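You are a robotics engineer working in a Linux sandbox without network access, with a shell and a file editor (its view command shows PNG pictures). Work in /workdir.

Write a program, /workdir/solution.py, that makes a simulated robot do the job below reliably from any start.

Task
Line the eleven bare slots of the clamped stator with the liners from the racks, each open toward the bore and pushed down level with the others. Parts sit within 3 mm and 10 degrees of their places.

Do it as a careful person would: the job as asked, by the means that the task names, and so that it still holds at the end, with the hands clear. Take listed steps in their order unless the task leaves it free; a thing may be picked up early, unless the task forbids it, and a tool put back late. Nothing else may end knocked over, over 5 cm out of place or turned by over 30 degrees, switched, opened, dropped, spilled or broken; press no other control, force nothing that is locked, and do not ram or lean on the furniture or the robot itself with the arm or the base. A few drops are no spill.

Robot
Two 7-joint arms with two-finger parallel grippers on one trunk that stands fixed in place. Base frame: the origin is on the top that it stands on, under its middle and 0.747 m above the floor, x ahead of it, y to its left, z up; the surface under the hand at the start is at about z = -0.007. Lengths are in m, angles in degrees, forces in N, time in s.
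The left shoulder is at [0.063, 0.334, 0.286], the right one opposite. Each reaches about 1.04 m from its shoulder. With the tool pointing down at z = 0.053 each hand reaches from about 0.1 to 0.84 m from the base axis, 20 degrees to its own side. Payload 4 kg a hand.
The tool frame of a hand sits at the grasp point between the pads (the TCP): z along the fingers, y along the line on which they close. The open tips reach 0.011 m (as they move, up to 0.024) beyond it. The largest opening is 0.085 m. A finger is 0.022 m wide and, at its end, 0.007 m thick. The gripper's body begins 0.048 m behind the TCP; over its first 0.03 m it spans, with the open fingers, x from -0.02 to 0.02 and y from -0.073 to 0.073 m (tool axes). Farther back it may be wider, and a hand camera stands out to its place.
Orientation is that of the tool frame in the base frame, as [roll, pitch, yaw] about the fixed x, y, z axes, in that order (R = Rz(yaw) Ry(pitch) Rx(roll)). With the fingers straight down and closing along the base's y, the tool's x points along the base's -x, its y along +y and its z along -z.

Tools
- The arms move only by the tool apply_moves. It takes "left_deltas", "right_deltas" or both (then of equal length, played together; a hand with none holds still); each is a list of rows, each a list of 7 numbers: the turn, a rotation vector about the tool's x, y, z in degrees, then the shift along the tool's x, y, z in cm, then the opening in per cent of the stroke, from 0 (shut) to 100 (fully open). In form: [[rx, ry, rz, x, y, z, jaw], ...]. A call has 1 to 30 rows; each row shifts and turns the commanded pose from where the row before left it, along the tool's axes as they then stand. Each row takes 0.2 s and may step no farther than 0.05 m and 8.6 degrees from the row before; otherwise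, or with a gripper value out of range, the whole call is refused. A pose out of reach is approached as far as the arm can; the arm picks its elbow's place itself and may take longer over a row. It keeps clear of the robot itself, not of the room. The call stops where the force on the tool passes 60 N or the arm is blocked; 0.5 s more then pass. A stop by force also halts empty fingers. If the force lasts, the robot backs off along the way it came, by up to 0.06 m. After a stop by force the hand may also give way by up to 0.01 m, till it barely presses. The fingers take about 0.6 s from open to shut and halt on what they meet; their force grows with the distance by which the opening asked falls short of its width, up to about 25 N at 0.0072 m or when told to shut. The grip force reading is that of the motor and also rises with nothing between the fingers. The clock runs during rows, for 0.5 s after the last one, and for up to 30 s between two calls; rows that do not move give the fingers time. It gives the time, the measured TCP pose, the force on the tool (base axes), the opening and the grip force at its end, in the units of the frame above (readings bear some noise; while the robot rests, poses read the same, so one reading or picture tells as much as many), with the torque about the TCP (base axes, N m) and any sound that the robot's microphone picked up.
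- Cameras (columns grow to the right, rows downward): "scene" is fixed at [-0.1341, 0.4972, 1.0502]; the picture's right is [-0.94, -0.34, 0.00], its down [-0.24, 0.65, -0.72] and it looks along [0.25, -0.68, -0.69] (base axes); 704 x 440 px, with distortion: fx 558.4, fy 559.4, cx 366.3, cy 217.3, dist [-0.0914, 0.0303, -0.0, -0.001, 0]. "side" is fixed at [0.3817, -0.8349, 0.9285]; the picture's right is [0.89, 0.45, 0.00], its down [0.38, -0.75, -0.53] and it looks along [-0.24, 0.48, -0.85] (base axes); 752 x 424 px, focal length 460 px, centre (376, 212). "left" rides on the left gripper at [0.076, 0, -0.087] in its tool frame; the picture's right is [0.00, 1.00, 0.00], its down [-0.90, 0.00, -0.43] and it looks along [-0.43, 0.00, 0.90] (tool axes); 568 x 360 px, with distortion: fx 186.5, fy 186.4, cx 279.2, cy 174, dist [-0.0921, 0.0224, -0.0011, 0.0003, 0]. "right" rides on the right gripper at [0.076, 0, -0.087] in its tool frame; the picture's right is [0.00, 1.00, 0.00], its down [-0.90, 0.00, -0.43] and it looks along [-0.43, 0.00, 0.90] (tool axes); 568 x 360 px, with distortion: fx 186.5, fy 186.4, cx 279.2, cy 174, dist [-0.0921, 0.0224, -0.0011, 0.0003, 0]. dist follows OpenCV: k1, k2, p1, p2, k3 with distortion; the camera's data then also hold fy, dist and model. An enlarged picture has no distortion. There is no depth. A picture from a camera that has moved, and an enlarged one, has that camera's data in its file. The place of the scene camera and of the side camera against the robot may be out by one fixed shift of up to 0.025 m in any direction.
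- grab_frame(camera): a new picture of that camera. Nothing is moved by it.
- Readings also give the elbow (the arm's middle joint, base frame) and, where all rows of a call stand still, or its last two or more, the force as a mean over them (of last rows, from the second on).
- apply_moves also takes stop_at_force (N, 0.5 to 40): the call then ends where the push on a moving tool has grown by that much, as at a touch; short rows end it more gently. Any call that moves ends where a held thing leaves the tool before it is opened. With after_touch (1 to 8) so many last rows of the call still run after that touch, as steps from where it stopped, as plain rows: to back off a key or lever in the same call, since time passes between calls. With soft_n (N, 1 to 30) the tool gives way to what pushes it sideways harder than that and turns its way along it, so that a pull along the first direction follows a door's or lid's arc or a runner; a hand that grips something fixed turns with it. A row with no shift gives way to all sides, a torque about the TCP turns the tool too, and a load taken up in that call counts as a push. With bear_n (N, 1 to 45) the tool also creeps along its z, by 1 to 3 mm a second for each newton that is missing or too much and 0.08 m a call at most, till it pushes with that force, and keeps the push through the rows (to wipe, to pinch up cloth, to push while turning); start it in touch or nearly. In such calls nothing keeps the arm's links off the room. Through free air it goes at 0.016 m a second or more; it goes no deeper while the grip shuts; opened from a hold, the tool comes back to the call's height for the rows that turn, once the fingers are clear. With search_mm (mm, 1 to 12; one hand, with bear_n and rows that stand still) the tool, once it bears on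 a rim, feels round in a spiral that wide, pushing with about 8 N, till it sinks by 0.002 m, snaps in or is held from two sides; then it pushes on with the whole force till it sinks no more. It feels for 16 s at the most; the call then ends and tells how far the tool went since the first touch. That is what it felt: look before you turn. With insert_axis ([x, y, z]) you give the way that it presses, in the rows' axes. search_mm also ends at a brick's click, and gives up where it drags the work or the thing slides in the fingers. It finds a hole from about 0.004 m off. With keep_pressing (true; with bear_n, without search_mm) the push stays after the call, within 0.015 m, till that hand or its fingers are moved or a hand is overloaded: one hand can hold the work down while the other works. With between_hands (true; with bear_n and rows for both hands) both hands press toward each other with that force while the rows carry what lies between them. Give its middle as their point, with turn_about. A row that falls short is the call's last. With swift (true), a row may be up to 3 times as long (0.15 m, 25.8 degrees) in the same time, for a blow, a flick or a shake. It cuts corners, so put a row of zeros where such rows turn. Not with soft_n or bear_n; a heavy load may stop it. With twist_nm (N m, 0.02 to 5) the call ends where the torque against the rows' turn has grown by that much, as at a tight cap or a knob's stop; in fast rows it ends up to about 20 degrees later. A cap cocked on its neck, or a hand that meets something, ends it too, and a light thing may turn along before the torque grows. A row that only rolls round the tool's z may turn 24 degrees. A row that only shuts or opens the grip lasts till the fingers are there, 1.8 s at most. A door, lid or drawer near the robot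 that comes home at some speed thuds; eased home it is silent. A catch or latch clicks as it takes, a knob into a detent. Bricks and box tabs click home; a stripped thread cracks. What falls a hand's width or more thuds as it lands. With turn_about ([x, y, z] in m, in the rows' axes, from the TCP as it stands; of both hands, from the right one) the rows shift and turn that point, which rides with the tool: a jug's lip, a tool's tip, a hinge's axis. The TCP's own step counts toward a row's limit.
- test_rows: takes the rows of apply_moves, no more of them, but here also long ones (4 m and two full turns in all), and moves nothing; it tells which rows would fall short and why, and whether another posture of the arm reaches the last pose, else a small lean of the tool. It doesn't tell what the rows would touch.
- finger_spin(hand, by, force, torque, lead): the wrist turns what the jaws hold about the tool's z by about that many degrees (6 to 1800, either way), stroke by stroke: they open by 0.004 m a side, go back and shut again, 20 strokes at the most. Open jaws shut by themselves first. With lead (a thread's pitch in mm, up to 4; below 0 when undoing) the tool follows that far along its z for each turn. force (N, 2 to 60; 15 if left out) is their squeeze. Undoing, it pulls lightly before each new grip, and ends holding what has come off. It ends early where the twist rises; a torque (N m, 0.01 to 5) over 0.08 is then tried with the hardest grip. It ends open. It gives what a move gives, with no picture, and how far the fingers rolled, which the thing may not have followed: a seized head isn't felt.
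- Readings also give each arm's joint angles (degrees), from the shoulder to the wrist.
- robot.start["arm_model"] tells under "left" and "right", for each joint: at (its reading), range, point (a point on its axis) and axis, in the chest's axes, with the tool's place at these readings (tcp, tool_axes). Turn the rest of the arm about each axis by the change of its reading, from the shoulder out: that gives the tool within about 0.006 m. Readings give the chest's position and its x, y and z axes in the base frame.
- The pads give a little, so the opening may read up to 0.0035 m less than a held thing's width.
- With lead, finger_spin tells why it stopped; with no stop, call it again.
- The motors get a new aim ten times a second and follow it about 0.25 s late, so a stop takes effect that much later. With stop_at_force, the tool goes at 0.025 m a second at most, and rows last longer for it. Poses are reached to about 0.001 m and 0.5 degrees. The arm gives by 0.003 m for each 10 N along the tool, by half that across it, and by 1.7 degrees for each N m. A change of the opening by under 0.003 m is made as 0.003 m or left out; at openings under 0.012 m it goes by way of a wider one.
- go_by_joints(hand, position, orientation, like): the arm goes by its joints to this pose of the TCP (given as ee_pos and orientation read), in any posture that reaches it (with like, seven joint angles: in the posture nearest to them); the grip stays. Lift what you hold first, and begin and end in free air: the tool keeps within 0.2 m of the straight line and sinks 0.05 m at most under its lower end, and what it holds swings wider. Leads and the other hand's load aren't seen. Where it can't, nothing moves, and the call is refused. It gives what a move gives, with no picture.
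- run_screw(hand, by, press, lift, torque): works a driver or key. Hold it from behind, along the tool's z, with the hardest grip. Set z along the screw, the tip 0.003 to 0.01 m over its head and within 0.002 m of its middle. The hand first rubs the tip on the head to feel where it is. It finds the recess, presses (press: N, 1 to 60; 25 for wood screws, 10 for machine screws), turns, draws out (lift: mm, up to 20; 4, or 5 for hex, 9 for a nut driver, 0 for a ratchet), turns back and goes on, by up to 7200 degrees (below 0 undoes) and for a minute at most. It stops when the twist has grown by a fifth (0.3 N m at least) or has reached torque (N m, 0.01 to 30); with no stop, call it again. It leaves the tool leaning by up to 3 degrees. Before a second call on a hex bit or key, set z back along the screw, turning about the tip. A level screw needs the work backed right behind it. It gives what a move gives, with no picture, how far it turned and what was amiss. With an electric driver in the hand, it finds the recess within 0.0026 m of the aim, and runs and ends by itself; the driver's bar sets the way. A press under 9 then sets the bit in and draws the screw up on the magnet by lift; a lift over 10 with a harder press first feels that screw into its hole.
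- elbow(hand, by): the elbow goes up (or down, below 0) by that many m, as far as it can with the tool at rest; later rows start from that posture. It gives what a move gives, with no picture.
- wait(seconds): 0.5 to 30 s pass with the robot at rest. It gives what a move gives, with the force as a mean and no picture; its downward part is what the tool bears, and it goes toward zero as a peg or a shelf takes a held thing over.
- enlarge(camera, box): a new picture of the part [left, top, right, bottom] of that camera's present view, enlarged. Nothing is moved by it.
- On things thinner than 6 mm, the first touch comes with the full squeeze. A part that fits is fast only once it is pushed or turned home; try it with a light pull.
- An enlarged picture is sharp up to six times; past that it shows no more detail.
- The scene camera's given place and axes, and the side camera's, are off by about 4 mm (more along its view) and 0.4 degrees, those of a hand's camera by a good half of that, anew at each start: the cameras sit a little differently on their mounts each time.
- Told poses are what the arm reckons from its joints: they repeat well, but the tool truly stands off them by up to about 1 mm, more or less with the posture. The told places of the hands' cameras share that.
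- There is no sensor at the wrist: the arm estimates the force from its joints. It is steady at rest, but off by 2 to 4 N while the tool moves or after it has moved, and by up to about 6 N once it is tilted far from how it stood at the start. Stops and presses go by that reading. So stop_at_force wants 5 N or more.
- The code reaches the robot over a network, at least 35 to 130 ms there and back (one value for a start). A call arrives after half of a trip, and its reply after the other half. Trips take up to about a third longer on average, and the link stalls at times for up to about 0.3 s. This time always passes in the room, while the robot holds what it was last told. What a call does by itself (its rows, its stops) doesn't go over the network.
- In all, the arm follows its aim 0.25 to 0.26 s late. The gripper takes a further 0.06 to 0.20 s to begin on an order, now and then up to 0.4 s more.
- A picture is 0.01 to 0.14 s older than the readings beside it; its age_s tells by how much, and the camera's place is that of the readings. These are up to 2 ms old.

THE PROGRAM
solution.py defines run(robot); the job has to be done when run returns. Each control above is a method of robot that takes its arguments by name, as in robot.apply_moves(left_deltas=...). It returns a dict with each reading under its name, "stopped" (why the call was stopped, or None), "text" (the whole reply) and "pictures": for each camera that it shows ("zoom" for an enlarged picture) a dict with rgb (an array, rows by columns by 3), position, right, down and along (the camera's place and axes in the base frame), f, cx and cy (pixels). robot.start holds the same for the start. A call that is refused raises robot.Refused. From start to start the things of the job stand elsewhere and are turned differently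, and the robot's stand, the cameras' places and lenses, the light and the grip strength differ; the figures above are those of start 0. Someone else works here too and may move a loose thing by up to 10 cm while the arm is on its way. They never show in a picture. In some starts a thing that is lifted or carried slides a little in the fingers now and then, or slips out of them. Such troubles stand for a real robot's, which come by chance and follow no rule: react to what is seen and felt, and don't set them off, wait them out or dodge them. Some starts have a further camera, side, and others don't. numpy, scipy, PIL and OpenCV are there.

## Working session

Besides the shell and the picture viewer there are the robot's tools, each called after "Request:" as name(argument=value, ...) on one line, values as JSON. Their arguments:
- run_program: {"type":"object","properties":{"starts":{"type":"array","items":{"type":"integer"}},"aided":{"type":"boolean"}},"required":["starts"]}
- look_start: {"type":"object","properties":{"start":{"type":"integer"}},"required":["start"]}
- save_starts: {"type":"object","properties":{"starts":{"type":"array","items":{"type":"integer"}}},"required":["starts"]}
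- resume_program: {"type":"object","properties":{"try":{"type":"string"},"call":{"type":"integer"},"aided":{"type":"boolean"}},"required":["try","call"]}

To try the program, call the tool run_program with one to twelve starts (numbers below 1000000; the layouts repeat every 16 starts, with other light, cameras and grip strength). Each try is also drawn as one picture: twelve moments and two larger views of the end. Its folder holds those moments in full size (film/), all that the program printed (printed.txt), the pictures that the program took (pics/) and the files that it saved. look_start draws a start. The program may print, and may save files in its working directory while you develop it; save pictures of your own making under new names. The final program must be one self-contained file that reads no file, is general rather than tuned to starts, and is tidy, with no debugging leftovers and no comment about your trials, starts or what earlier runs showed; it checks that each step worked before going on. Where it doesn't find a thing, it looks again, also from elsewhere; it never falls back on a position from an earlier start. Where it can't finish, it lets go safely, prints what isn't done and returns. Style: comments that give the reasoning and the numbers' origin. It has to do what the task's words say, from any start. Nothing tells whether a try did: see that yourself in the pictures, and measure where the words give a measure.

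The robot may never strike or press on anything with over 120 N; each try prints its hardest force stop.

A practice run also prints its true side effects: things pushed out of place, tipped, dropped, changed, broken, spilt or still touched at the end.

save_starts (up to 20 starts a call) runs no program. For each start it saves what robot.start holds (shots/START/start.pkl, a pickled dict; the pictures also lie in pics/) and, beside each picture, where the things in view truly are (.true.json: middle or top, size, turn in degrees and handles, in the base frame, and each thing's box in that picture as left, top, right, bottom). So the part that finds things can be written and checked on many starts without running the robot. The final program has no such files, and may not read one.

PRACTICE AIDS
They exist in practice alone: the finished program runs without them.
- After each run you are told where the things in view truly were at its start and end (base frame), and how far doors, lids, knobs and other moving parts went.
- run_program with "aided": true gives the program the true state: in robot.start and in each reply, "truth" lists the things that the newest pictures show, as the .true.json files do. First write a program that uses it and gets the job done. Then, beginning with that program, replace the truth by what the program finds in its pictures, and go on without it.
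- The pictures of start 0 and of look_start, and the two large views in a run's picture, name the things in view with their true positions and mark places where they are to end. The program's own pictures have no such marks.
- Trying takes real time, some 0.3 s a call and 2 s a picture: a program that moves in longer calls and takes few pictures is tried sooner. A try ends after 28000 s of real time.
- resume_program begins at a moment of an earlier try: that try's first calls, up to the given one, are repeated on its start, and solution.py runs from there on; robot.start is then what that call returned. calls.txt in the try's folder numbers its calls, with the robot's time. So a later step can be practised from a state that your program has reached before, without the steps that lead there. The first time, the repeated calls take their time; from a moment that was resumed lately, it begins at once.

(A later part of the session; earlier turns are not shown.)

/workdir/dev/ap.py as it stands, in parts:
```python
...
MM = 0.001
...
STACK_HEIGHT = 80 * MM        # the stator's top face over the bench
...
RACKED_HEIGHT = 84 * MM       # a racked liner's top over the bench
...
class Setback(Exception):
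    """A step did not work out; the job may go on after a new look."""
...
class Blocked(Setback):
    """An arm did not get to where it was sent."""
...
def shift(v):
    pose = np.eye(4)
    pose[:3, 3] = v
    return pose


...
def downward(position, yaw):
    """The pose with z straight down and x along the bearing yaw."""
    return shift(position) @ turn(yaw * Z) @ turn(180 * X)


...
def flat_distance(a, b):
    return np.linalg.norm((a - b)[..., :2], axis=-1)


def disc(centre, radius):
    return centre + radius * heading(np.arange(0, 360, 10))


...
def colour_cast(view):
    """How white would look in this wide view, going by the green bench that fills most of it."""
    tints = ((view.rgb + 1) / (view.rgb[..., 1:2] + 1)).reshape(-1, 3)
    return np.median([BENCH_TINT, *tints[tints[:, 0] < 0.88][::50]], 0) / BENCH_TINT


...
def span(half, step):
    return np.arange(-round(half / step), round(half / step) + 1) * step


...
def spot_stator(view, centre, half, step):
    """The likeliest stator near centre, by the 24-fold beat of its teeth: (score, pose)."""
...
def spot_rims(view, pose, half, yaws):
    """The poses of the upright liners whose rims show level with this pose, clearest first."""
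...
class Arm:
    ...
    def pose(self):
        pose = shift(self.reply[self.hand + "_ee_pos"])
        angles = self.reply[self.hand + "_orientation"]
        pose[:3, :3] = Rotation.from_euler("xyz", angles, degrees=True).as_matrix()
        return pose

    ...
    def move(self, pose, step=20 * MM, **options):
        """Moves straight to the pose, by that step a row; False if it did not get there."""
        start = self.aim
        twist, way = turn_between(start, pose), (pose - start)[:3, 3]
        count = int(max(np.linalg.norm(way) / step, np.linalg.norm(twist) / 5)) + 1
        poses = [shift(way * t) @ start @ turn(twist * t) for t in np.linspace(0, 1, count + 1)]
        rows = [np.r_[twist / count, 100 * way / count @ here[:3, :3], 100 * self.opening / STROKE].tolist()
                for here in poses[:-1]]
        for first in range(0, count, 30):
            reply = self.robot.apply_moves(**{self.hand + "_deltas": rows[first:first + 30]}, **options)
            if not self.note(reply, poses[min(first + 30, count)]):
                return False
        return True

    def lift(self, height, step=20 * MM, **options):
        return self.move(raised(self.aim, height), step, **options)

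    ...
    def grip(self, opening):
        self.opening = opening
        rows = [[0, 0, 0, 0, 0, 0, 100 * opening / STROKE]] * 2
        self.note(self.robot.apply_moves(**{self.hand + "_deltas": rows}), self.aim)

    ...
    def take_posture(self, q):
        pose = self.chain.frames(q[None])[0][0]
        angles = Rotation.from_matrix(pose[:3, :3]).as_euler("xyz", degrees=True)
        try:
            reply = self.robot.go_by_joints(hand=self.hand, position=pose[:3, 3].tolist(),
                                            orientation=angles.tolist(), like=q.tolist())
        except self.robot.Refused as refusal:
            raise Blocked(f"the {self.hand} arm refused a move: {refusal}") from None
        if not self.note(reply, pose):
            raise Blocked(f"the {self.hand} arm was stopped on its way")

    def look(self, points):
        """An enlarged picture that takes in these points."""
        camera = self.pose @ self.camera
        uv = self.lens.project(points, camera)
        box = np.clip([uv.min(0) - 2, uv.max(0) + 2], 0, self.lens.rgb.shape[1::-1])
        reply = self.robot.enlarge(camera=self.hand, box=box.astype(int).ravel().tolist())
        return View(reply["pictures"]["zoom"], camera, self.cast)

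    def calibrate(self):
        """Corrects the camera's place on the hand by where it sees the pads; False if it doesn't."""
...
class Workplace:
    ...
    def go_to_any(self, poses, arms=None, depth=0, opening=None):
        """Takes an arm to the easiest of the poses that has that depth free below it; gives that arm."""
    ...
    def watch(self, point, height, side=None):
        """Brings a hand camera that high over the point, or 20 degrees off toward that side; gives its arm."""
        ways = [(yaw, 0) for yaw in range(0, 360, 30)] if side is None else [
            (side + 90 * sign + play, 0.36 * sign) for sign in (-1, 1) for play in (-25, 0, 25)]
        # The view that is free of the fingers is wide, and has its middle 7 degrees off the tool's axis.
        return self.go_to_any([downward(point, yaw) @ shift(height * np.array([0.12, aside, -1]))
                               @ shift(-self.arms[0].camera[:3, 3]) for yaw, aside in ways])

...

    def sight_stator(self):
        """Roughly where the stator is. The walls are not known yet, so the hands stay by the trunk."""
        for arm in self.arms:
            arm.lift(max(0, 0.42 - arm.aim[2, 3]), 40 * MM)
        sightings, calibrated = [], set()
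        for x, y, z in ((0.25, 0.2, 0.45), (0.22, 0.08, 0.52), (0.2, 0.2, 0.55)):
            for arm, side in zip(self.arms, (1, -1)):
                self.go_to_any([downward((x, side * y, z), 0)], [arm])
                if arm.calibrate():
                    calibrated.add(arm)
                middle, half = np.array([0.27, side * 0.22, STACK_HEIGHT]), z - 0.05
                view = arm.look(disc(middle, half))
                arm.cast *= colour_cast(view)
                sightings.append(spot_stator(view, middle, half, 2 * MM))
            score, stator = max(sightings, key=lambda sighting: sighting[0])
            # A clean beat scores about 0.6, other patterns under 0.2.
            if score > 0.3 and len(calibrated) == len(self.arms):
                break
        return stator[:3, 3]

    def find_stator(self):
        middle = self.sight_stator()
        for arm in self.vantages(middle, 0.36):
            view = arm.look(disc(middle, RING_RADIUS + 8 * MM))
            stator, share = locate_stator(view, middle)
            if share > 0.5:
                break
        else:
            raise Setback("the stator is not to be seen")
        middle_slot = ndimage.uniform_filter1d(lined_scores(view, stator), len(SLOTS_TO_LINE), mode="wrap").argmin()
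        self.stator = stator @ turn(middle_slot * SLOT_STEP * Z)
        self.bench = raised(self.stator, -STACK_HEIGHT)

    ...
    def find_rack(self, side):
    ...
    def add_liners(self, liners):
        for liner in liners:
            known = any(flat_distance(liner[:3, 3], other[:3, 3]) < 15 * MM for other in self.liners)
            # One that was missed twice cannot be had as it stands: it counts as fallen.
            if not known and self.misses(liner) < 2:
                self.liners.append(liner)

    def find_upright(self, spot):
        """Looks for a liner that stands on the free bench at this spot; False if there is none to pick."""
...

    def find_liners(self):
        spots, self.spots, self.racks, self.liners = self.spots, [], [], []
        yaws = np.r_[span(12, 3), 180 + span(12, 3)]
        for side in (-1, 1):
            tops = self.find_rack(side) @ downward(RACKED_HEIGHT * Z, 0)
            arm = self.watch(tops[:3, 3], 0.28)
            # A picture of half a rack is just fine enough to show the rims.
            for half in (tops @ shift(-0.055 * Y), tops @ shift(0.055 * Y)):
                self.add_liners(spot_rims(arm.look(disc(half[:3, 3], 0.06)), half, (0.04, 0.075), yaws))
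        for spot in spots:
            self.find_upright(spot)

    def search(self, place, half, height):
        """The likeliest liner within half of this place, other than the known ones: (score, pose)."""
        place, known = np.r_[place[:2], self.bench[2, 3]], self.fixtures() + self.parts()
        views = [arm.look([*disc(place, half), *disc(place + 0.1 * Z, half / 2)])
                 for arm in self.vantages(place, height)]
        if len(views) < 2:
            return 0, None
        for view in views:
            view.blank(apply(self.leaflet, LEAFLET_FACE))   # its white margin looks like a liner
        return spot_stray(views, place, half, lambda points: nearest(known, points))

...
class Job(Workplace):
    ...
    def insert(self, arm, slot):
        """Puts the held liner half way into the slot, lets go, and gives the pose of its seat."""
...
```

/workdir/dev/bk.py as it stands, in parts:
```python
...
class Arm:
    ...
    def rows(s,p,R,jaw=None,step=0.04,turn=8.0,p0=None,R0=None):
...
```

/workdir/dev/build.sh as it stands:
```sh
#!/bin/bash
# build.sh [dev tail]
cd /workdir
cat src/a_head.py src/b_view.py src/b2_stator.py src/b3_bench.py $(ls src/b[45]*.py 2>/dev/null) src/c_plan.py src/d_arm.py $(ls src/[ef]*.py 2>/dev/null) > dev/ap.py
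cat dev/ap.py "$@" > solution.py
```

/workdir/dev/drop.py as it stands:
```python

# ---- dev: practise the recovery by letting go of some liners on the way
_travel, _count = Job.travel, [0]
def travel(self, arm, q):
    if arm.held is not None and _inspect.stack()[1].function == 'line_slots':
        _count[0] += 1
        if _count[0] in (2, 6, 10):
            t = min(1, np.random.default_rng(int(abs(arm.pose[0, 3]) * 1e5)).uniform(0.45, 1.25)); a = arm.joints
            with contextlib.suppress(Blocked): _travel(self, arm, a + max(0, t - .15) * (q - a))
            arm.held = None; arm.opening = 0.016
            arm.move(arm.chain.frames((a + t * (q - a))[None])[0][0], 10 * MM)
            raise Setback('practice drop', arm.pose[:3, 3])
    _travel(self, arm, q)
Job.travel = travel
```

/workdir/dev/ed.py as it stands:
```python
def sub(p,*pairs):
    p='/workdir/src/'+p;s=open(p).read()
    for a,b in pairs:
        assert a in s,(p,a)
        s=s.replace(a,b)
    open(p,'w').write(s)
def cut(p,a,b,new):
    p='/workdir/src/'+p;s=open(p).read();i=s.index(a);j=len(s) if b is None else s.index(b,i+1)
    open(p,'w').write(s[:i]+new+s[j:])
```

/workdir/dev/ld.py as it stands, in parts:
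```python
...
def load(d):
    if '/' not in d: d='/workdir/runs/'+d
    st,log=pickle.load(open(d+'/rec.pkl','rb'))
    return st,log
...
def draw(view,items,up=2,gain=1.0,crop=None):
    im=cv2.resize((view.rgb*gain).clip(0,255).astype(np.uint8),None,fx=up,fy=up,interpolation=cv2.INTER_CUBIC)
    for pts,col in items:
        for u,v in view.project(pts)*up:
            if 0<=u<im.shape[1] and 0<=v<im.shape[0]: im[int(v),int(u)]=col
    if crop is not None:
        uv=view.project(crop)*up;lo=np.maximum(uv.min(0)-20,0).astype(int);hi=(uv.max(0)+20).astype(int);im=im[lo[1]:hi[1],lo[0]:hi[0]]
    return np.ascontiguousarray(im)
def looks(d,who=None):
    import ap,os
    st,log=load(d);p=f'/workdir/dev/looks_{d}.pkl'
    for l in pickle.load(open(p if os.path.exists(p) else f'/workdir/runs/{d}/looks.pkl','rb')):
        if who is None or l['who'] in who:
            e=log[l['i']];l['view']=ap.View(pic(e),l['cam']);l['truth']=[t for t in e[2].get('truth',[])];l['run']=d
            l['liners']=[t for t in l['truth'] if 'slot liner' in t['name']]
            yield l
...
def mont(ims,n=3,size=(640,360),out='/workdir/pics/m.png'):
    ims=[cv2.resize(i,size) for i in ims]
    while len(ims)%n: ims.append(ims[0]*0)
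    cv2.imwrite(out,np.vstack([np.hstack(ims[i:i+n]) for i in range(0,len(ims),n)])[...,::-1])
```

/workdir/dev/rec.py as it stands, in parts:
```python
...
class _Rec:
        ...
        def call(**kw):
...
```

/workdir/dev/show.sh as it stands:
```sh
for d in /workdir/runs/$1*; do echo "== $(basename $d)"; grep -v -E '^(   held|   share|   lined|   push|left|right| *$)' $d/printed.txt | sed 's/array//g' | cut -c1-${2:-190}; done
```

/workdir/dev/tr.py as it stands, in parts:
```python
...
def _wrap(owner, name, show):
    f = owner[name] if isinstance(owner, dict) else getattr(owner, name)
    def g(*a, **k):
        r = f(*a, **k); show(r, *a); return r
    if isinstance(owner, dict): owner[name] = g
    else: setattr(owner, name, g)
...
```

```bash
cd /workdir && cat dev/tr.py dev/rec.py; cat dev/ld.py; ls runs/022_start42 | head; ls runs/022_start42/pics | tail -5
```

```text
# ---- dev tracing
import copy as _copy, inspect as _inspect
def _wrap(owner, name, show):
    f = owner[name] if isinstance(owner, dict) else getattr(owner, name)
    def g(*a, **k):
        r = f(*a, **k); show(r, *a); return r
    if isinstance(owner, dict): owner[name] = g
    else: setattr(owner, name, g)
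def _true(c):
    T = [t for t in ROBOT.last.get('truth', []) if 'slot liner' in t['name']]
    return min(T, key=lambda t: np.linalg.norm(t['centre'] - c)) if T else None
def _held(r, view, liner):
    E = np.linalg.inv(liner) @ r[0]
    print('   held', round(r[1], 2), E[:3, 3] * 1e3, turn_between(liner, r[0]))
    t = _true(apply(liner, .038 * Z))
    if t:
        d, e = [np.r_[(t['centre'] - apply(L, .038 * Z)) @ L[:3, :3] * 1e3, (t['yaw'] + 270 - bearing(L[:, 0])) % 360 - 180] for L in (liner, r[0])]
        if max(abs(d).max(), abs(e).max()) > 2.5: print('   !! slid', len(ROBOT.log) - 1, d.round(1), 'err', e.round(1), t['tilt'])
def _stray(r, views, *a):
    if r[1] is None: return
    t = _true(r[1][:3, 3])
    print('  stray', len(ROBOT.log) - 1, len(views), round(r[0], 2), r[1][:3, 3] * 1e3, 'tilt', np.degrees(np.arccos(abs(r[1][2, 2]))).round(1), t and ((t['centre'] - r[1][:3, 3]) * 1e3, t['tilt']))
_wrap(globals(), 'locate_held', _held)
_wrap(globals(), 'spot_stray', _stray)
for _n in ('locate_slot', 'locate_standing', 'locate_stator', 'locate_leaflet', 'locate_tool'):
    _wrap(globals(), _n, lambda r, *a, n=_n: print('   share', n, round(r[1], 2)))
_wrap(globals(), 'spot_rack', lambda r, *a: print('   share rack', round(r[0], 2)))
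_wrap(globals(), 'lined_scores', lambda r, *a: print('   lined', (r * 100).astype(int)))
_note = Arm.note
def note(self, reply, aim):
    who = [f.function for f in _inspect.stack()[1:5]]
    off = np.array(reply[self.hand + '_ee_pos']) - aim[:3, 3]
    if 'push_home' in who:
        f = _inspect.stack()[2].frame.f_locals
        if 'force' in f and aim[2, 3] < f['level'][2, 3]: print('   push', round((reply[self.hand + '_ee_pos'][2] - f['level'][2, 3]) * 1e3, 1), f['force'])
    elif reply['stopped'] or np.linalg.norm(off) > .003 or 'heard' in reply:
        print('   !!', len(ROBOT.log) - 1, reply['time'], '<'.join(who), str(reply['stopped'])[:64], reply[self.hand + '_wrist_force'], reply[self.hand + '_grip_width'], (off * 1e3).round(1), reply.get('heard', ''))
    return _note(self, reply, aim)
Arm.note = note
_wrap(Job, 'pick', lambda r, s, arm, liner, hold: print(arm.hand, arm.reply['time'], -turn_between(np.eye(4), hold)[1].round(), (hold[2, 3] * 1e3).round(), liner[:2, 3], r))
_wrap(Job, 'take_up', lambda arm, s, stray: print('  took', len(ROBOT.log) - 1, arm.hand, arm.width, np.degrees(np.arccos(-arm.pose[2, 2])).round(), arm.held[:3, 2]))
_wrap(Job, 'put_down', lambda r, s, arm: print('  put', len(ROBOT.log) - 1, np.degrees(np.arccos(-arm.pose[2, 2])).round(), apply(np.linalg.inv(s.bench), s.lost_at)))
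_look, LOOKS = Arm.look, []
def look(self, *a, **k):
    v = _look(self, *a, **k); f = _inspect.currentframe().f_back
    if f.f_code.co_name[0] == '<': f = f.f_back
    loc = {k: x for k, x in f.f_locals.items() if isinstance(x, (np.ndarray, int, float))}
    job = f.f_locals.get('self', self)
    LOOKS.append(dict(i=len(self.robot.log) - 1, who=f.f_code.co_name, hand=self.hand, cam=v.pose, mount=self.camera, tool=self.pose, loc=loc,
                      job={k: _copy.deepcopy(x) for k, x in vars(job).items() if k in ('stator', 'bench', 'leaflet', 'white', 'racks', 'liners', 'bare')}))
    return v
Arm.look = look

# ---- dev recorder
import pickle as _pk, traceback as _tb
class _Rec:
    def __init__(s, robot):
        s._r = robot; s.start = robot.start; s.Refused = robot.Refused; s.log = []
    def __getattr__(s, name):
        def call(**kw):
            try:
                r = getattr(s._r, name)(**kw)
            except s._r.Refused as e:
                s.log.append((name, kw, str(e))); raise
            d = dict(r); d['pictures'] = {k: {**v, 'rgb': cv2.imencode('.png', v['rgb'])[1]} for k, v in r.get('pictures', {}).items()}
            d['who'] = [f.name for f in _tb.extract_stack()[-6:-1]]
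            s.log.append((name, kw, d)); s.last = r
            return r
        return call
_run = run
def run(robot):
    np.set_printoptions(precision=2, suppress=True, linewidth=200)
    global ROBOT
    ROBOT = rec = _Rec(robot)
    try:
        _run(rec)
    except Exception:
        print(_tb.format_exc())
    _pk.dump((robot.start, rec.log), open('rec.pkl', 'wb'))
    _pk.dump(LOOKS, open('looks.pkl', 'wb'))
    print(' ' * 3000)
import pickle,cv2,glob,numpy as np
def load(d):
    if '/' not in d: d='/workdir/runs/'+d
    st,log=pickle.load(open(d+'/rec.pkl','rb'))
    return st,log
def pic(e):
    p=dict(e[2]['pictures']['zoom'] if 'zoom' in e[2]['pictures'] else list(e[2]['pictures'].values())[0]);p['rgb']=cv2.imdecode(p['rgb'],1);return p
def zooms(log): return [(i,e) for i,e in enumerate(log) if e[0]=='enlarge' and isinstance(e[2],dict)]
from scipy.spatial.transform import Rotation as _R
def toolpose(r,h):
    P=np.eye(4);P[:3,3]=r[h+'_ee_pos'];P[:3,:3]=_R.from_euler('xyz',r[h+'_orientation'],degrees=True).as_matrix();return P
def before(log,i):
    while not(isinstance(log[i][2],dict) and 'time' in log[i][2]):i-=1
    return log[i][2]
def draw(view,items,up=2,gain=1.0,crop=None):
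    im=cv2.resize((view.rgb*gain).clip(0,255).astype(np.uint8),None,fx=up,fy=up,interpolation=cv2.INTER_CUBIC)
    for pts,col in items:
        for u,v in view.project(pts)*up:
            if 0<=u<im.shape[1] and 0<=v<im.shape[0]: im[int(v),int(u)]=col
    if crop is not None:
        uv=view.project(crop)*up;lo=np.maximum(uv.min(0)-20,0).astype(int);hi=(uv.max(0)+20).astype(int);im=im[lo[1]:hi[1],lo[0]:hi[0]]
    return np.ascontiguousarray(im)
def looks(d,who=None):
    import ap,os
    st,log=load(d);p=f'/workdir/dev/looks_{d}.pkl'
    for l in pickle.load(open(p if os.path.exists(p) else f'/workdir/runs/{d}/looks.pkl','rb')):
        if who is None or l['who'] in who:
            e=log[l['i']];l['view']=ap.View(pic(e),l['cam']);l['truth']=[t for t in e[2].get('truth',[])];l['run']=d
            l['liners']=[t for t in l['truth'] if 'slot liner' in t['name']]
            yield l
def runs(*pre):
    import os
    return sorted(d for d in os.listdir('/workdir/runs') if d.startswith(pre))
def mont(ims,n=3,size=(640,360),out='/workdir/pics/m.png'):
    ims=[cv2.resize(i,size) for i in ims]
    while len(ims)%n: ims.append(ims[0]*0)
    cv2.imwrite(out,np.vstack([np.hstack(ims[i:i+n]) for i in range(0,len(ims),n)])[...,::-1])
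calls.txt
film
film.png
looks.pkl
pics
printed.txt
rec.pkl
solution.py
973_zoom.png
975_zoom.json
975_zoom.png
991_zoom.json
991_zoom.png
```

```bash
cd /workdir && cat dev/ed.py && cat > /tmp/e1.py <<'EOF'
import sys; sys.path.insert(0,'/workdir/dev')
from ed import *
sub('d_arm',
('''    def note(self, reply, aim):''','''    def call(self, control, **arguments):
        try:
            return control(**arguments)
        except self.robot.Refused as refusal:
            raise Blocked(f"a call for the {self.hand} arm was refused: {refusal}") from None

    def note(self, reply, aim):'''),
('''            reply = self.robot.apply_moves(**{self.hand + "_deltas": rows[first:first + 30]}, **options)''',
 '''            reply = self.call(self.robot.apply_moves, **{self.hand + "_deltas": rows[first:first + 30]}, **options)'''),
('''        self.note(self.robot.apply_moves(**{self.hand + "_deltas": rows}), self.aim)''',
 '''        self.note(self.call(self.robot.apply_moves, **{self.hand + "_deltas": rows}), self.aim)'''),
('''        try:
            reply = self.robot.go_by_joints(hand=self.hand, position=pose[:3, 3].tolist(),
                                            orientation=angles.tolist(), like=q.tolist())
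        except self.robot.Refused as refusal:
            raise Blocked(f"the {self.hand} arm refused a move: {refusal}") from None
''','''        reply = self.call(self.robot.go_by_joints, hand=self.hand, position=pose[:3, 3].tolist(),
                          orientation=angles.tolist(), like=q.tolist())
'''),
('''        reply = self.robot.enlarge(camera=self.hand, box=box.astype(int).ravel().tolist())''',
 '''        reply = self.call(self.robot.enlarge, camera=self.hand, box=box.astype(int).ravel().tolist())'''))
EOF
head -20 dev/ed.py >/dev/null
```

```text
def sub(p,*pairs):
    p='/workdir/src/'+p;s=open(p).read()
    for a,b in pairs:
        assert a in s,(p,a)
        s=s.replace(a,b)
    open(p,'w').write(s)
def cut(p,a,b,new):
    p='/workdir/src/'+p;s=open(p).read();i=s.index(a);j=len(s) if b is None else s.index(b,i+1)
    open(p,'w').write(s[:i]+new+s[j:])
```

```bash
cd /workdir && sed -i "s/sub('d_arm',/sub('d_arm.py',/" /tmp/e1.py && python /tmp/e1.py && cd dev && cat > /tmp/t.py <<'EOF'
import sys; sys.path.insert(0,'/workdir/dev')
from ld import *
np.set_printoptions(precision=1,suppress=True,linewidth=200)
st,log=load('019_start33')
n=0
for i,e in enumerate(log):
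    r=e[2]
    if not isinstance(r,dict) or 'time' not in r: continue
    if any(w in r['who'] for w in('insert','push_home')):
        T=[t for t in r.get('truth',[]) if 'slot liner' in t['name']]
        h='left' if 'left_deltas' in e[1] else 'right'
        p=np.array(r[h+'_ee_pos'])
        if T:
            t=min(T,key=lambda t:np.linalg.norm((t['centre']-p)[:2]))
            print(i,r['who'][-3:],p*1e3,np.array(t['centre'])*1e3,t['tilt'],r[h+'_wrist_force'],r[h+'_grip_width'],str(r['stopped'])[:30], r.get('heard',''))
        n+=1
        if n>26:break
print(T[0])
EOF
python /tmp/t.py; cd ..; grep -h -B1 -E 'slipped out' runs/01[0-9]*/printed.txt runs/02*/printed.txt | grep '!!' | awk '{print $4}' | sort | uniq -c
```

```text
36 ['line_slots', 'insert', 'move'] [ 298.9 -147.3  152.2] [ 295. -147.  117.] 0 [0.6, -0.4, -0.1] 0.0092 None 
38 ['insert', 'settle', 'move'] [ 299.1 -147.6  149. ] [ 295. -147.  113.] 0 [0.7, 0.0, -0.1] 0.0092 None 
39 ['insert', 'settle', 'move'] [ 299.9 -146.8  148.9] [ 296. -146.  113.] 0 [0.5, -0.2, -0.5] 0.0092 None 
40 ['insert', 'settle', 'move'] [ 299.2 -147.6  148.7] [ 295. -147.  113.] 0 [0.3, 0.2, -0.8] 0.0092 None 
41 ['insert', 'lift', 'move'] [ 299.1 -147.6  139.8] [ 295. -147.  104.] 0 [0.3, -0.8, 0.3] 0.0092 None 
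42 ['insert', 'lift', 'move'] [ 299.1 -147.7  110.7] [ 295. -147.   75.] 0 [0.7, -0.5, 0.2] 0.0092 None 
43 ['line_slots', 'insert', 'grip'] [ 299.  -147.7  110.7] [ 296. -147.   42.] 0 [0.6, 0.0, -0.1] 0.0179 None 
44 ['push_home', 'lift', 'move'] [ 298.4 -147.9  145.4] [ 296. -147.   42.] 0 [1.0, -0.2, -0.9] 0.0179 None 
45 ['line_slots', 'push_home', 'grip'] [ 298.5 -147.9  145.2] [ 296. -147.   42.] 0 [0.8, -0.3, -0.7] 0.0 None 
46 ['line_slots', 'push_home', 'move'] [ 291.3 -146.9  145.1] [ 296. -147.   42.] 0 [1.4, -0.4, 0.0] 0.0 None 
47 ['line_slots', 'push_home', 'move'] [ 290.8 -146.7  109.3] [ 296. -147.   42.] 0 [1.0, -1.1, -0.3] 0.0 None 
48 ['line_slots', 'push_home', 'move'] [ 291.8 -146.5  105.4] [ 296. -147.   42.] 0 [0.4, -0.6, 2.1] 0.0 stopped in row 8 (right hand): 
49 ['line_slots', 'push_home', 'move'] [ 291.2 -147.2  186.2] [ 296. -147.   42.] 0 [-0.2, -0.6, -1.7] 0.0 None 
60 ['line_slots', 'insert', 'move'] [ 296.4 -132.2  154. ] [ 296. -132.  118.] 0 [-1.1, -0.2, 0.7] 0.0092 None 
62 ['insert', 'settle', 'move'] [ 296.  -132.5  150. ] [ 295. -133.  114.] 0 [-1.3, 0.1, 0.3] 0.0092 None 
63 ['insert', 'settle', 'move'] [ 295.8 -131.4  149.5] [ 295. -131.  113.] 0 [-1.3, -0.6, 0.2] 0.0092 None 
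64 ['insert', 'settle', 'move'] [ 295.4 -133.1  149.5] [ 295. -133.  114.] 0 [-1.5, -0.3, -0.4] 0.0092 None 
65 ['insert', 'settle', 'move'] [ 296.3 -132.1  149.4] [ 296. -132.  113.] 0 [-1.7, -0.4, -0.6] 0.0092 None 
66 ['insert', 'lift', 'move'] [ 296.  -131.9  140.5] [ 295. -132.  104.] 0 [-1.7, 0.5, 0.6] 0.0092 None 
67 ['insert', 'lift', 'move'] [ 295.8 -131.7  110.8] [ 295. -132.   75.] 0 [-1.9, -0.5, 0.0] 0.0092 None 
68 ['line_slots', 'insert', 'grip'] [ 295.8 -131.7  110.9] [ 295. -132.   42.] 0 [-2.1, -0.1, 0.2] 0.0179 None 
69 ['push_home', 'lift', 'move'] [ 296.1 -132.3  144.7] [ 295. -132.   42.] 0 [-0.6, -0.1, -1.1] 0.0179 None 
70 ['line_slots', 'push_home', 'grip'] [ 296.6 -131.8  145. ] [ 295. -132.   42.] 0 [-0.4, 0.5, -1.3] 0.0 None 
71 ['line_slots', 'push_home', 'move'] [ 294.1 -132.5  145.1] [ 295. -132.   42.] 0 [-0.6, 1.0, -0.5] 0.0 None 
72 ['line_slots', 'push_home', 'move'] [ 294.8 -132.1  108. ] [ 295. -132.   42.] 0 [-1.7, 0.8, 0.6] 0.0 None 
73 ['line_slots', 'push_home', 'move'] [ 295.  -133.4  104.1] [ 295. -132.   42.] 0 [-1.4, 0.4, 0.4] 0.0 stopped in row 10 (left hand): 
74 ['line_slots', 'push_home', 'move'] [ 294.7 -131.2  184.6] [ 295. -132.   42.] 0 [-1.7, 0.5, 0.5] 0.0 None 
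{'name': 'short slot liner', 'centre': [0.218, 0.177, 0.038], 'size': [0.009, 0.018, 0.076], 'yaw': -77.0, 'tilt': 0, 'foot_top_z': [0.0, 0.076]}
      3 'travel',
      1 move<lift<pick<g
      2 move<lift<put_down<g
      1 move<lift<take_up<g
      3 take_posture<travel<line_slots<work
      2 take_posture<travel<travel<go_to_any
      5 take_posture<travel<travel<line_slots
```

```bash
cd /workdir && cat > /tmp/e2.py <<'EOF'
import sys; sys.path.insert(0,'/workdir/dev')
from ed import *
cut('e_job.py','    def sight_stator(self):','    def find_stator(self):','''    def sight_stator(self):
        """Roughly where the stator is. The walls are not known yet, so the hands stay by the trunk."""
        for arm in self.arms:
            arm.lift(max(0, 0.42 - arm.aim[2, 3]), 40 * MM)
        # The teeth's clean beat scores about 0.6, other patterns under 0.2.
        best, found, calibrated = 0.2, None, set()
        for x, y, z in ((0.25, 0.2, 0.45), (0.22, 0.08, 0.52), (0.2, 0.2, 0.55)):
            for arm, side in zip(self.arms, (1, -1)):
                with contextlib.suppress(Blocked):
                    self.go_to_any([downward((x, side * y, z), 0)], [arm])
                    if arm.calibrate():
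                        calibrated.add(arm)
                    middle, half = np.array([0.27, side * 0.22, STACK_HEIGHT]), z - 0.05
                    view = arm.look(disc(middle, half))
                    arm.cast *= colour_cast(view)
                    score, stator = spot_stator(view, middle, half, 2 * MM)
                    if score > best:
                        best, found = score, stator
            if best > 0.3 and len(calibrated) == len(self.arms):
                break
        if found is None:
            raise Setback("no stator is in sight")
        return found[:3, 3]

''')
cut('e_job.py','    def find_liners(self):','    def search(self','''    def find_racked(self, rack, side):
        tops, yaws = rack @ downward(RACKED_HEIGHT * Z, 0), np.r_[span(12, 3), 180 + span(12, 3)]
        arm = self.watch(tops[:3, 3], 0.28, side)
        # A picture of half a rack is just fine enough to show the rims.
        for half in (tops @ shift(-0.055 * Y), tops @ shift(0.055 * Y)):
            self.add_liners(spot_rims(arm.look(disc(half[:3, 3], 0.06)), half, (0.04, 0.075), yaws))

    def find_liners(self):
        spots, self.spots, self.racks, self.liners = self.spots, [], [], []
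        racks = [self.find_rack(side) for side in (-1, 1)]
        for spot in spots:
            self.find_upright(spot)
        # From above, and from two sides as well while there are fewer liners than bare slots.
        for side, rack in itertools.product((None, 0, 180), racks):
            if side is None or len(self.liners) < len(self.bare):
                with contextlib.suppress(Blocked):
                    self.find_racked(rack, side)

''')
EOF
python /tmp/e2.py && dev/build.sh dev/tr.py dev/rec.py && awk 'length>120{print FILENAME": "FNR": "length}' dev/ap.py; awk 'length>110' dev/ap.py | wc -l;  awk 'length>100' dev/ap.py | wc -l
python - <<'EOF'
import ast,re
s=open('/workdir/dev/ap.py').read();t=ast.parse(s)
names=set()
for n in ast.walk(t):
    if isinstance(n,(ast.FunctionDef,ast.ClassDef)):names.add(n.name)
for n in t.body:
    if isinstance(n,ast.Assign):
        for x in ast.walk(n.targets[0]):
            if isinstance(x,ast.Name):names.add(x.id)
    if isinstance(n,(ast.Import,ast.ImportFrom)):
        names|={a.name for a in n.names}
print([n for n in names if len(re.findall(r'\b'+n+r'\b',s))<2])
# unused locals / params
for f in ast.walk(t):
    if isinstance(f,ast.FunctionDef):
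        st={x.id for x in ast.walk(f) if isinstance(x,ast.Name) and isinstance(x.ctx,ast.Store)}|{a.arg for a in f.args.args}
        ld={x.id for x in ast.walk(f) if isinstance(x,ast.Name) and isinstance(x.ctx,ast.Load)}
        u=st-ld-{'_','self'}
        if u:print(f.name,u)
EOF
```

```text
21
86
['numpy']
spot_rims {'score'}
```

```bash
cd /workdir && cat >> dev/tr.py <<'EOF'
def _racked(r, s, rack, side):
    T = [t for t in ROBOT.last.get('truth', []) if 'slot liner' in t['name']]
    bad = [l[:3, 3] for l in s.liners if flat_distance(l[:3, 3], rack[:3, 3]) < .12 and side is not None and id(l) not in _seen]
    _seen.update({id(l): l for l in s.liners})
    if bad: print('  SIDE found', len(ROBOT.log) - 1, side, bad)
_seen = {}
_wrap(Job, 'find_racked', _racked)
EOF
dev/build.sh dev/tr.py dev/drop.py dev/rec.py
```

```text
(no output)
```

Request:
run_program(starts=[56,57,61,62], aided=true)

```text
start 56: the program ran to its end; ended at 1405 s after 723 calls; force stops 0; side effects: none; picture: runs/023_start56/film.png
truly, at the start (base frame, m): short slot liner middle [0.227, 0.089, 0.041], turned -76.0 degrees; short slot liner middle [0.235, 0.058, 0.041], turned -76.0 degrees; short slot liner middle [0.243, 0.027, 0.041], turned -76.0 degrees; short slot liner middle [0.25, -0.004, 0.041], turned -76.0 degrees; short slot liner middle [0.258, -0.035, 0.041], turned -76.0 degrees; short slot liner middle [0.266, -0.066, 0.041], turned -76.0 degrees; short slot liner middle [0.253, -0.478, 0.041], turned -127.0 degrees; short slot liner middle [0.234, -0.503, 0.041], turned -127.0 degrees; short slot liner middle [0.214, -0.528, 0.041], turned -127.0 degrees; short slot liner middle [0.195, -0.554, 0.041], turned -127.0 degrees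; short slot liner middle [0.176, -0.579, 0.041], turned -127.0 degrees; short liner rack middle [0.214, -0.529, 0.01], turned -127.0 degrees; lining leaflet middle [0.516, -0.351, 0.128], turned -96.0 degrees; long liner rack middle [0.247, 0.012, 0.01], turned -76.0 degrees
truly, at the end (base frame, m): short slot liner middle [0.251, -0.205, 0.045], turned -19.0 degrees; short slot liner middle [0.264, -0.212, 0.045], turned -35.0 degrees; short slot liner middle [0.267, -0.303, 0.045], turned -139.0 degrees; short slot liner middle [0.288, -0.249, 0.045], turned -80.0 degrees; short slot liner middle [0.255, -0.311, 0.045], turned -155.0 degrees; short slot liner middle [0.223, -0.256, 0.011], turned 41.0 degrees; short slot liner middle [0.288, -0.264, 0.045], turned -95.0 degrees; short slot liner middle [0.285, -0.279, 0.045], turned -110.0 degrees; short slot liner middle [0.275, -0.222, 0.045], turned -50.0 degrees; short slot liner middle [0.278, -0.292, 0.045], turned -125.0 degrees; short slot liner middle [0.283, -0.234, 0.045], turned -65.0 degrees

start 57: the program ran to its end; ended at 2225 s after 1121 calls; force stops 0; side effects: none; picture: runs/023_start57/film.png
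truly, at the start (base frame, m): short slot liner middle [0.496, 0.265, 0.042], turned -156.0 degrees; short slot liner middle [0.466, 0.252, 0.042], turned -156.0 degrees; short slot liner middle [0.437, 0.239, 0.042], turned -156.0 degrees; short slot liner middle [0.408, 0.226, 0.042], turned -156.0 degrees; short slot liner middle [0.379, 0.213, 0.042], turned -156.0 degrees; short slot liner middle [0.35, 0.2, 0.042], turned -156.0 degrees; short slot liner middle [0.084, -0.061, 0.042], turned -130.0 degrees; short slot liner middle [0.063, -0.086, 0.042], turned -130.0 degrees; short slot liner middle [0.043, -0.11, 0.042], turned -130.0 degrees; short slot liner middle [0.022, -0.134, 0.042], turned -130.0 degrees; short slot liner middle [0.001, -0.159, 0.042], turned -130.0 degrees; lining leaflet middle [0.5, 0.015, 0.128], turned -145.0 degrees; long liner rack middle [0.423, 0.233, 0.011], turned -156.0 degrees; red fibre washer middle [0.685, 0.501, 0.014], turned -136.0 degrees
truly, at the end (base frame, m): short slot liner middle [0.293, 0.101, 0.046], turned -76.0 degrees; short slot liner middle [0.295, 0.086, 0.046], turned -91.0 degrees; short slot liner middle [0.287, 0.114, 0.046], turned -61.0 degrees; short slot liner middle [0.292, 0.071, 0.046], turned -108.0 degrees; short slot liner middle [0.236, 0.029, 0.046], turned 179.0 degrees; short slot liner middle [0.277, 0.046, 0.046], turned -133.0 degrees; short slot liner middle [0.251, 0.031, 0.046], turned -167.0 degrees; short slot liner middle [0.286, 0.058, 0.046], turned -120.0 degrees; short slot liner middle [0.265, 0.037, 0.046], turned -150.0 degrees; short slot liner middle [0.221, 0.032, 0.046], turned 166.0 degrees; short slot liner middle [0.207, 0.037, 0.046], turned 151.0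 degrees

start 61: the program ran to its end; ended at 1361 s after 702 calls; force stops 0; side effects: none; picture: runs/023_start61/film.png
truly, at the start (base frame, m): short slot liner middle [0.238, 0.036, 0.038], turned -79.0 degrees; short slot liner middle [0.245, 0.004, 0.038], turned -79.0 degrees; short slot liner middle [0.251, -0.027, 0.038], turned -79.0 degrees; short slot liner middle [0.257, -0.058, 0.038], turned -79.0 degrees; short slot liner middle [0.264, -0.09, 0.038], turned -79.0 degrees; short slot liner middle [0.27, -0.121, 0.038], turned -79.0 degrees; short slot liner middle [0.226, -0.53, 0.038], turned -68.0 degrees; short slot liner middle [0.238, -0.56, 0.038], turned -68.0 degrees; short slot liner middle [0.25, -0.59, 0.038], turned -68.0 degrees; short slot liner middle [0.263, -0.619, 0.038], turned -68.0 degrees; short slot liner middle [0.275, -0.649, 0.038], turned -68.0 degrees; short liner rack middle [0.25, -0.59, 0.007], turned -68.0 degrees; lining leaflet middle [0.486, -0.313, 0.125], turned -84.0 degrees; long liner rack middle [0.254, -0.043, 0.007], turned -79.0 degrees
truly, at the end (base frame, m): short slot liner middle [0.26, -0.285, 0.042], turned -15.0 degrees; short slot liner middle [0.274, -0.29, 0.042], turned -30.0 degrees; short slot liner middle [0.295, -0.369, 0.042], turned -120.0 degrees; short slot liner middle [0.295, -0.312, 0.042], turned -60.0 degrees; short slot liner middle [0.286, -0.299, 0.042], turned 135.0 degrees; short slot liner middle [0.302, -0.34, 0.042], turned -91.0 degrees; short slot liner middle [0.286, -0.381, 0.042], turned -135.0 degrees; short slot liner middle [0.301, -0.325, 0.042], turned -75.0 degrees; short slot liner middle [0.301, -0.355, 0.042], turned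 -104.0 degrees; short slot liner middle [0.26, -0.395, 0.042], turned -166.0 degrees; short slot liner middle [0.274, -0.39, 0.042], turned -149.0 degrees; lining leaflet middle [0.486, -0.313, 0.125], turned -84.0 degrees

start 62: the program ran to its end; ended at 1831 s after 928 calls; force stops 0; side effects: none; picture: runs/023_start62/film.png
truly, at the start (base frame, m): short slot liner middle [0.226, -0.032, 0.036], turned -56.0 degrees; short slot liner middle [0.244, -0.059, 0.036], turned -56.0 degrees; short slot liner middle [0.262, -0.085, 0.036], turned -56.0 degrees; short slot liner middle [0.28, -0.112, 0.036], turned -56.0 degrees; short slot liner middle [0.298, -0.138, 0.036], turned -56.0 degrees; short slot liner middle [0.316, -0.165, 0.036], turned -56.0 degrees; short slot liner middle [0.227, -0.603, 0.036], turned -74.0 degrees; short slot liner middle [0.236, -0.634, 0.036], turned -74.0 degrees; short slot liner middle [0.244, -0.665, 0.036], turned -74.0 degrees; short slot liner middle [0.253, -0.696, 0.036], turned -74.0 degrees; short slot liner middle [0.262, -0.726, 0.036], turned -74.0 degrees; short liner rack middle [0.244, -0.665, 0.005], turned -74.0 degrees; long liner rack middle [0.271, -0.098, 0.005], turned -56.0 degrees; lining leaflet middle [0.491, -0.324, 0.123], turned -97.0 degrees; yellow capacitor middle [0.375, 0.236, 0.028], turned -94.0 degrees
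truly, at the end (base frame, m): short slot liner middle [0.284, -0.313, 0.04], turned -21.0 degrees; short slot liner middle [0.298, -0.32, 0.04], turned -33.0 degrees; short slot liner middle [0.318, -0.343, 0.04], turned -64.0 degrees; short slot liner middle [0.322, -0.356, 0.04], turned -80.0 degrees; short slot liner middle [0.276, -0.424, 0.04], turned -168.0 degrees; short slot liner middle [0.323, -0.372, 0.04], turned -94.0 degrees; short slot liner middle [0.32, -0.387, 0.04], turned -109.0 degrees; short slot liner middle [0.329, -0.496, -0.006], turned 99.0 degrees; short slot liner middle [0.313, -0.4, 0.04], turned -123.0 degrees; short slot liner middle [0.303, -0.411, 0.04], turned -140.0 degrees; short slot liner middle [0.29, -0.42, 0.04], turned -153.0 degrees; long liner rack middle [0.271, -0.098, 0.005], turned -56.0 degrees; red fibre washer middle [0.325, 0.24, 0.008], turned -94.0 degrees; yellow capacitor middle [0.375, 0.236, 0.028], turned -94.0 degrees; lining leaflet middle [0.491, -0.324, 0.123], turned -97.0 degrees
```

```bash
cd /workdir; dev/show.sh 023_start62 130 | grep -v -E 'slid|stray [0-9]+ [0-9] 0\.[012]|thud|put_down<g stopped in row' | tail -60;  dev/show.sh 023_start56 130 | grep -v -E 'slid|stray [0-9]+ [0-9] 0\.[012]|thud|put_down<g stopped in row' | tail -30; grep -H SIDE runs/023*/printed.txt
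```

```text
== 023_start62
Setback: practice drop.
  stray 98 4 0.72 [ 375.95 -204.78   -2.47] tilt 90.0 (([-0.95,  1.78,  1.47]), 90)
  stray 106 4 0.83 [ 374.57 -203.62   -1.86] tilt 90.0 (([0.43, 0.62, 0.86]), 90)
  took 114 left 0.0092 30.0 [ 0.87 -0.    0.5 ]
  put 119 30.0 [0.1  0.4  0.01]
  stray 135 4 0.79 [393.9   23.44  -2.23] tilt 90.0 (([-0.9 ,  1.56,  1.23]), 90)
  stray 143 4 0.86 [393.22  24.07  -3.57] tilt 90.0 (([-0.22,  0.93,  2.57]), 90)
   !! 147 290.4 move<lift<take_up<g stopped in row 11 (left hand): the force on the tool changed by  [-0.7, -1.5, 5.0] 0.0326 [ 0.
  took 151 left 0.0092 45.0 [ 0.71 -0.    0.71]
  put 156 45.0 [0.1  0.4  0.04]
Setback: practice drop.
  stray 278 4 0.84 [ 329.28 -496.3    -4.66] tilt 90.0 (([-0.28,  0.3 , -1.34]), 90)
  stray 286 4 0.96 [ 328.86 -496.09   -3.92] tilt 90.0 (([ 0.14,  0.09, -2.08]), 90)
Setback: the fingers cannot get round a fallen liner.
Setback: practice drop.
  stray 412 4 0.74 [378.9  -80.12  -3.78] tilt 90.0 (([ 0.1 ,  1.12, -2.22]), 90)
  stray 422 4 0.92 [378.71 -78.97  -3.18] tilt 90.0 (([ 0.29, -0.03, -2.82]), 90)
  took 429 right 0.0163 45.0 [-0.71  0.    0.71]
  put 435 45.0 [-0.22 -0.4   0.04]
  stray 478 4 0.31 [ 186.68 -455.05   34.35] tilt 10.1 (([103.32,  35.05,   5.65]), 0)
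  stray 494 4 0.85 [ 328.83 -496.23   -4.45] tilt 90.0 (([ 0.17,  0.23, -1.55]), 90)
  stray 502 4 0.95 [ 328.52 -496.15   -4.86] tilt 90.0 (([ 0.48,  0.15, -1.14]), 90)
Setback: the fingers cannot get round a fallen liner.
  stray 655 4 0.85 [ 328.89 -496.27   -4.4 ] tilt 90.0 (([ 0.11,  0.27, -1.6 ]), 90)
  stray 663 4 0.96 [ 328.88 -496.15   -3.76] tilt 90.0 (([ 0.12,  0.15, -2.24]), 90)
Setback: the fingers cannot get round a fallen liner.
  stray 742 4 0.85 [ 328.75 -496.37   -3.63] tilt 90.0 (([ 0.25,  0.37, -2.37]), 90)
  stray 750 4 0.96 [ 328.77 -496.22   -4.22] tilt 90.0 (([ 0.23,  0.22, -1.78]), 90)
Setback: the fingers cannot get round a fallen liner.
  stray 829 4 0.84 [ 329.07 -496.11   -3.81] tilt 90.0 (([-0.07,  0.11, -2.19]), 90)
  stray 837 4 0.96 [ 328.96 -496.31   -4.46] tilt 90.0 (([ 0.04,  0.31, -1.54]), 90)
Setback: the fingers cannot get round a fallen liner.
  stray 898 4 0.33 [ 187.91 -457.15   35.34] tilt 10.2 (([88.09, 33.15,  4.66]), 0)
  stray 914 4 0.84 [ 328.89 -496.23   -4.52] tilt 90.0 (([ 0.11,  0.23, -1.48]), 90)
  stray 922 4 0.96 [ 328.78 -496.38   -4.94] tilt 90.0 (([ 0.22,  0.38, -1.06]), 90)
Setback: the fingers cannot get round a fallen liner.
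Not done: 1 of the slots still without a liner that is level with the others.
  took 113 right 0.0749 0.0 [0. 1. 0.]
  put 118 0.0 [0.14 0.32 0.01]
  stray 134 4 0.82 [398.57  46.78   0.57] tilt 90.0 (([-0.57,  0.22, -1.57]), 90)
  stray 142 4 1.0 [398.49  46.69   0.56] tilt 90.0 (([-0.49,  0.31, -1.56]), 90)
   !! 148 281.9 grip<pinch<take_up<g None [-2.0, 0.6, 9.7] 0.0168 [0.1 1.1 3.2] 
   !! 149 284.8 move<lift<take_up<g None [0.0, 0.6, 0.2] 0.0168 [ 0.2 -1.5 -3.8] 
  took 149 right 0.0168 45.0 [0.7  0.   0.71]
  put 154 45.0 [0.14 0.32 0.04]
Setback: practice drop.
  stray 279 4 0.82 [ 311.67 -484.76    5.19] tilt 90.0 (([-0.67, -0.24, -1.19]), 90)
  stray 287 4 0.86 [ 312.17 -485.2     2.76] tilt 90.0 (([-1.17,  0.2 ,  1.24]), 90)
  took 294 right 0.0091 30.0 [0.87 0.   0.5 ]
  put 299 60.0 [0.14 0.32 0.04]
Setback: practice drop.
  stray 421 4 0.52 [ 222.18 -256.2    11.63] tilt 90.0 (([ 0.82,  0.2 , -0.63]), 90)
  stray 430 4 0.6 [ 223.13 -255.5    13.37] tilt 90.0 (([-0.13, -0.5 , -2.37]), 90)
Setback: the fingers cannot get round a fallen liner.
  stray 550 4 0.51 [ 222.94 -256.3    10.51] tilt 90.0 (([0.06, 0.3 , 0.49]), 90)
  stray 559 4 0.59 [ 223.39 -255.67   13.6 ] tilt 90.0 (([-0.39, -0.33, -2.6 ]), 90)
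Setback: the fingers cannot get round a fallen liner.
  stray 602 4 0.49 [ 222.19 -255.94   11.2 ] tilt 90.0 (([ 0.81, -0.06, -0.2 ]), 90)
  stray 611 4 0.59 [ 223.02 -255.6    14.03] tilt 90.0 (([-0.02, -0.4 , -3.03]), 90)
Setback: the fingers cannot get round a fallen liner.
  stray 654 4 0.52 [ 222.39 -256.19   11.86] tilt 90.0 (([ 0.61,  0.19, -0.86]), 90)
  stray 663 4 0.6 [ 223.21 -255.37   13.35] tilt 90.0 (([-0.21, -0.63, -2.35]), 90)
Setback: the fingers cannot get round a fallen liner.
  stray 706 4 0.51 [ 222.75 -256.25   12.34] tilt 90.0 (([ 0.25,  0.25, -1.34]), 90)
  stray 715 4 0.62 [ 223.41 -255.64   13.45] tilt 90.0 (([-0.41, -0.36, -2.45]), 90)
Setback: the fingers cannot get round a fallen liner.
Not done: 1 of the slots still without a liner that is level with the others.
```

```bash
cd /workdir/dev && cat > /tmp/t.py <<'EOF'
import sys; sys.path.insert(0,'/workdir/dev')
from ld import *
ims=[]
for d,lo,hi in (('023_start62',279,287),('023_start56',422,431)):
    for l in looks(d):
        if lo<=l['i']<=hi: ims.append(draw(l['view'],[],1,1.3))
mont(ims,4,(480,320))
EOF
python /tmp/t.py; cat t47.py
```

```text
import os; os.environ['OMP_NUM_THREADS']=os.environ['OPENBLAS_NUM_THREADS']='1'
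from t46 import *
from multiprocessing import Pool
def one(d):
    job=mk(d); rng=np.random.default_rng(int(d[9:])); B=np.linalg.inv(job.bench); n=0; out=[]
    while n<40:
        p=np.r_[rng.normal(0.085,.045),rng.choice([-1,1])*rng.normal(.11,.06),0]; side=rng.random()<.7; yaw=rng.uniform(0,180)
        s=job.bench@shift(p+(4.5 if side else 9)*MM*Z)@turn(yaw*Z)@turn(90*Y)@turn(90*side*Z)
        if abs(p[0])<.095 and abs(p[1])<.11: s=raised(s,.012)
        pts=apply(s,[(x*side,0,z) for x in(-.0045,.0045) for z in span(34*MM,4.25*MM)])
        if np.linalg.norm(p)<.08 or nearest(job.parts()+job.fixtures(),pts).min()<4.4*MM: continue
        n+=1
        if not any(feasible(job,p,o) for o,p in stray_grasps(s)): out.append((*(p[:2]*1e3).astype(int).tolist(),round(yaw),int(side)))
    return d[9:],((B@job.leaflet)[:2,3]*1e3).astype(int),turn_between(job.bench,job.leaflet)[2].round(),out
if __name__=='__main__':
    R=Pool(2).map(one,runs('019','020')+['018_start8','018_start12'],1)
    for r in R: print(*r)
    print(sum(len(r[3]) for r in R)/40/len(R))
```

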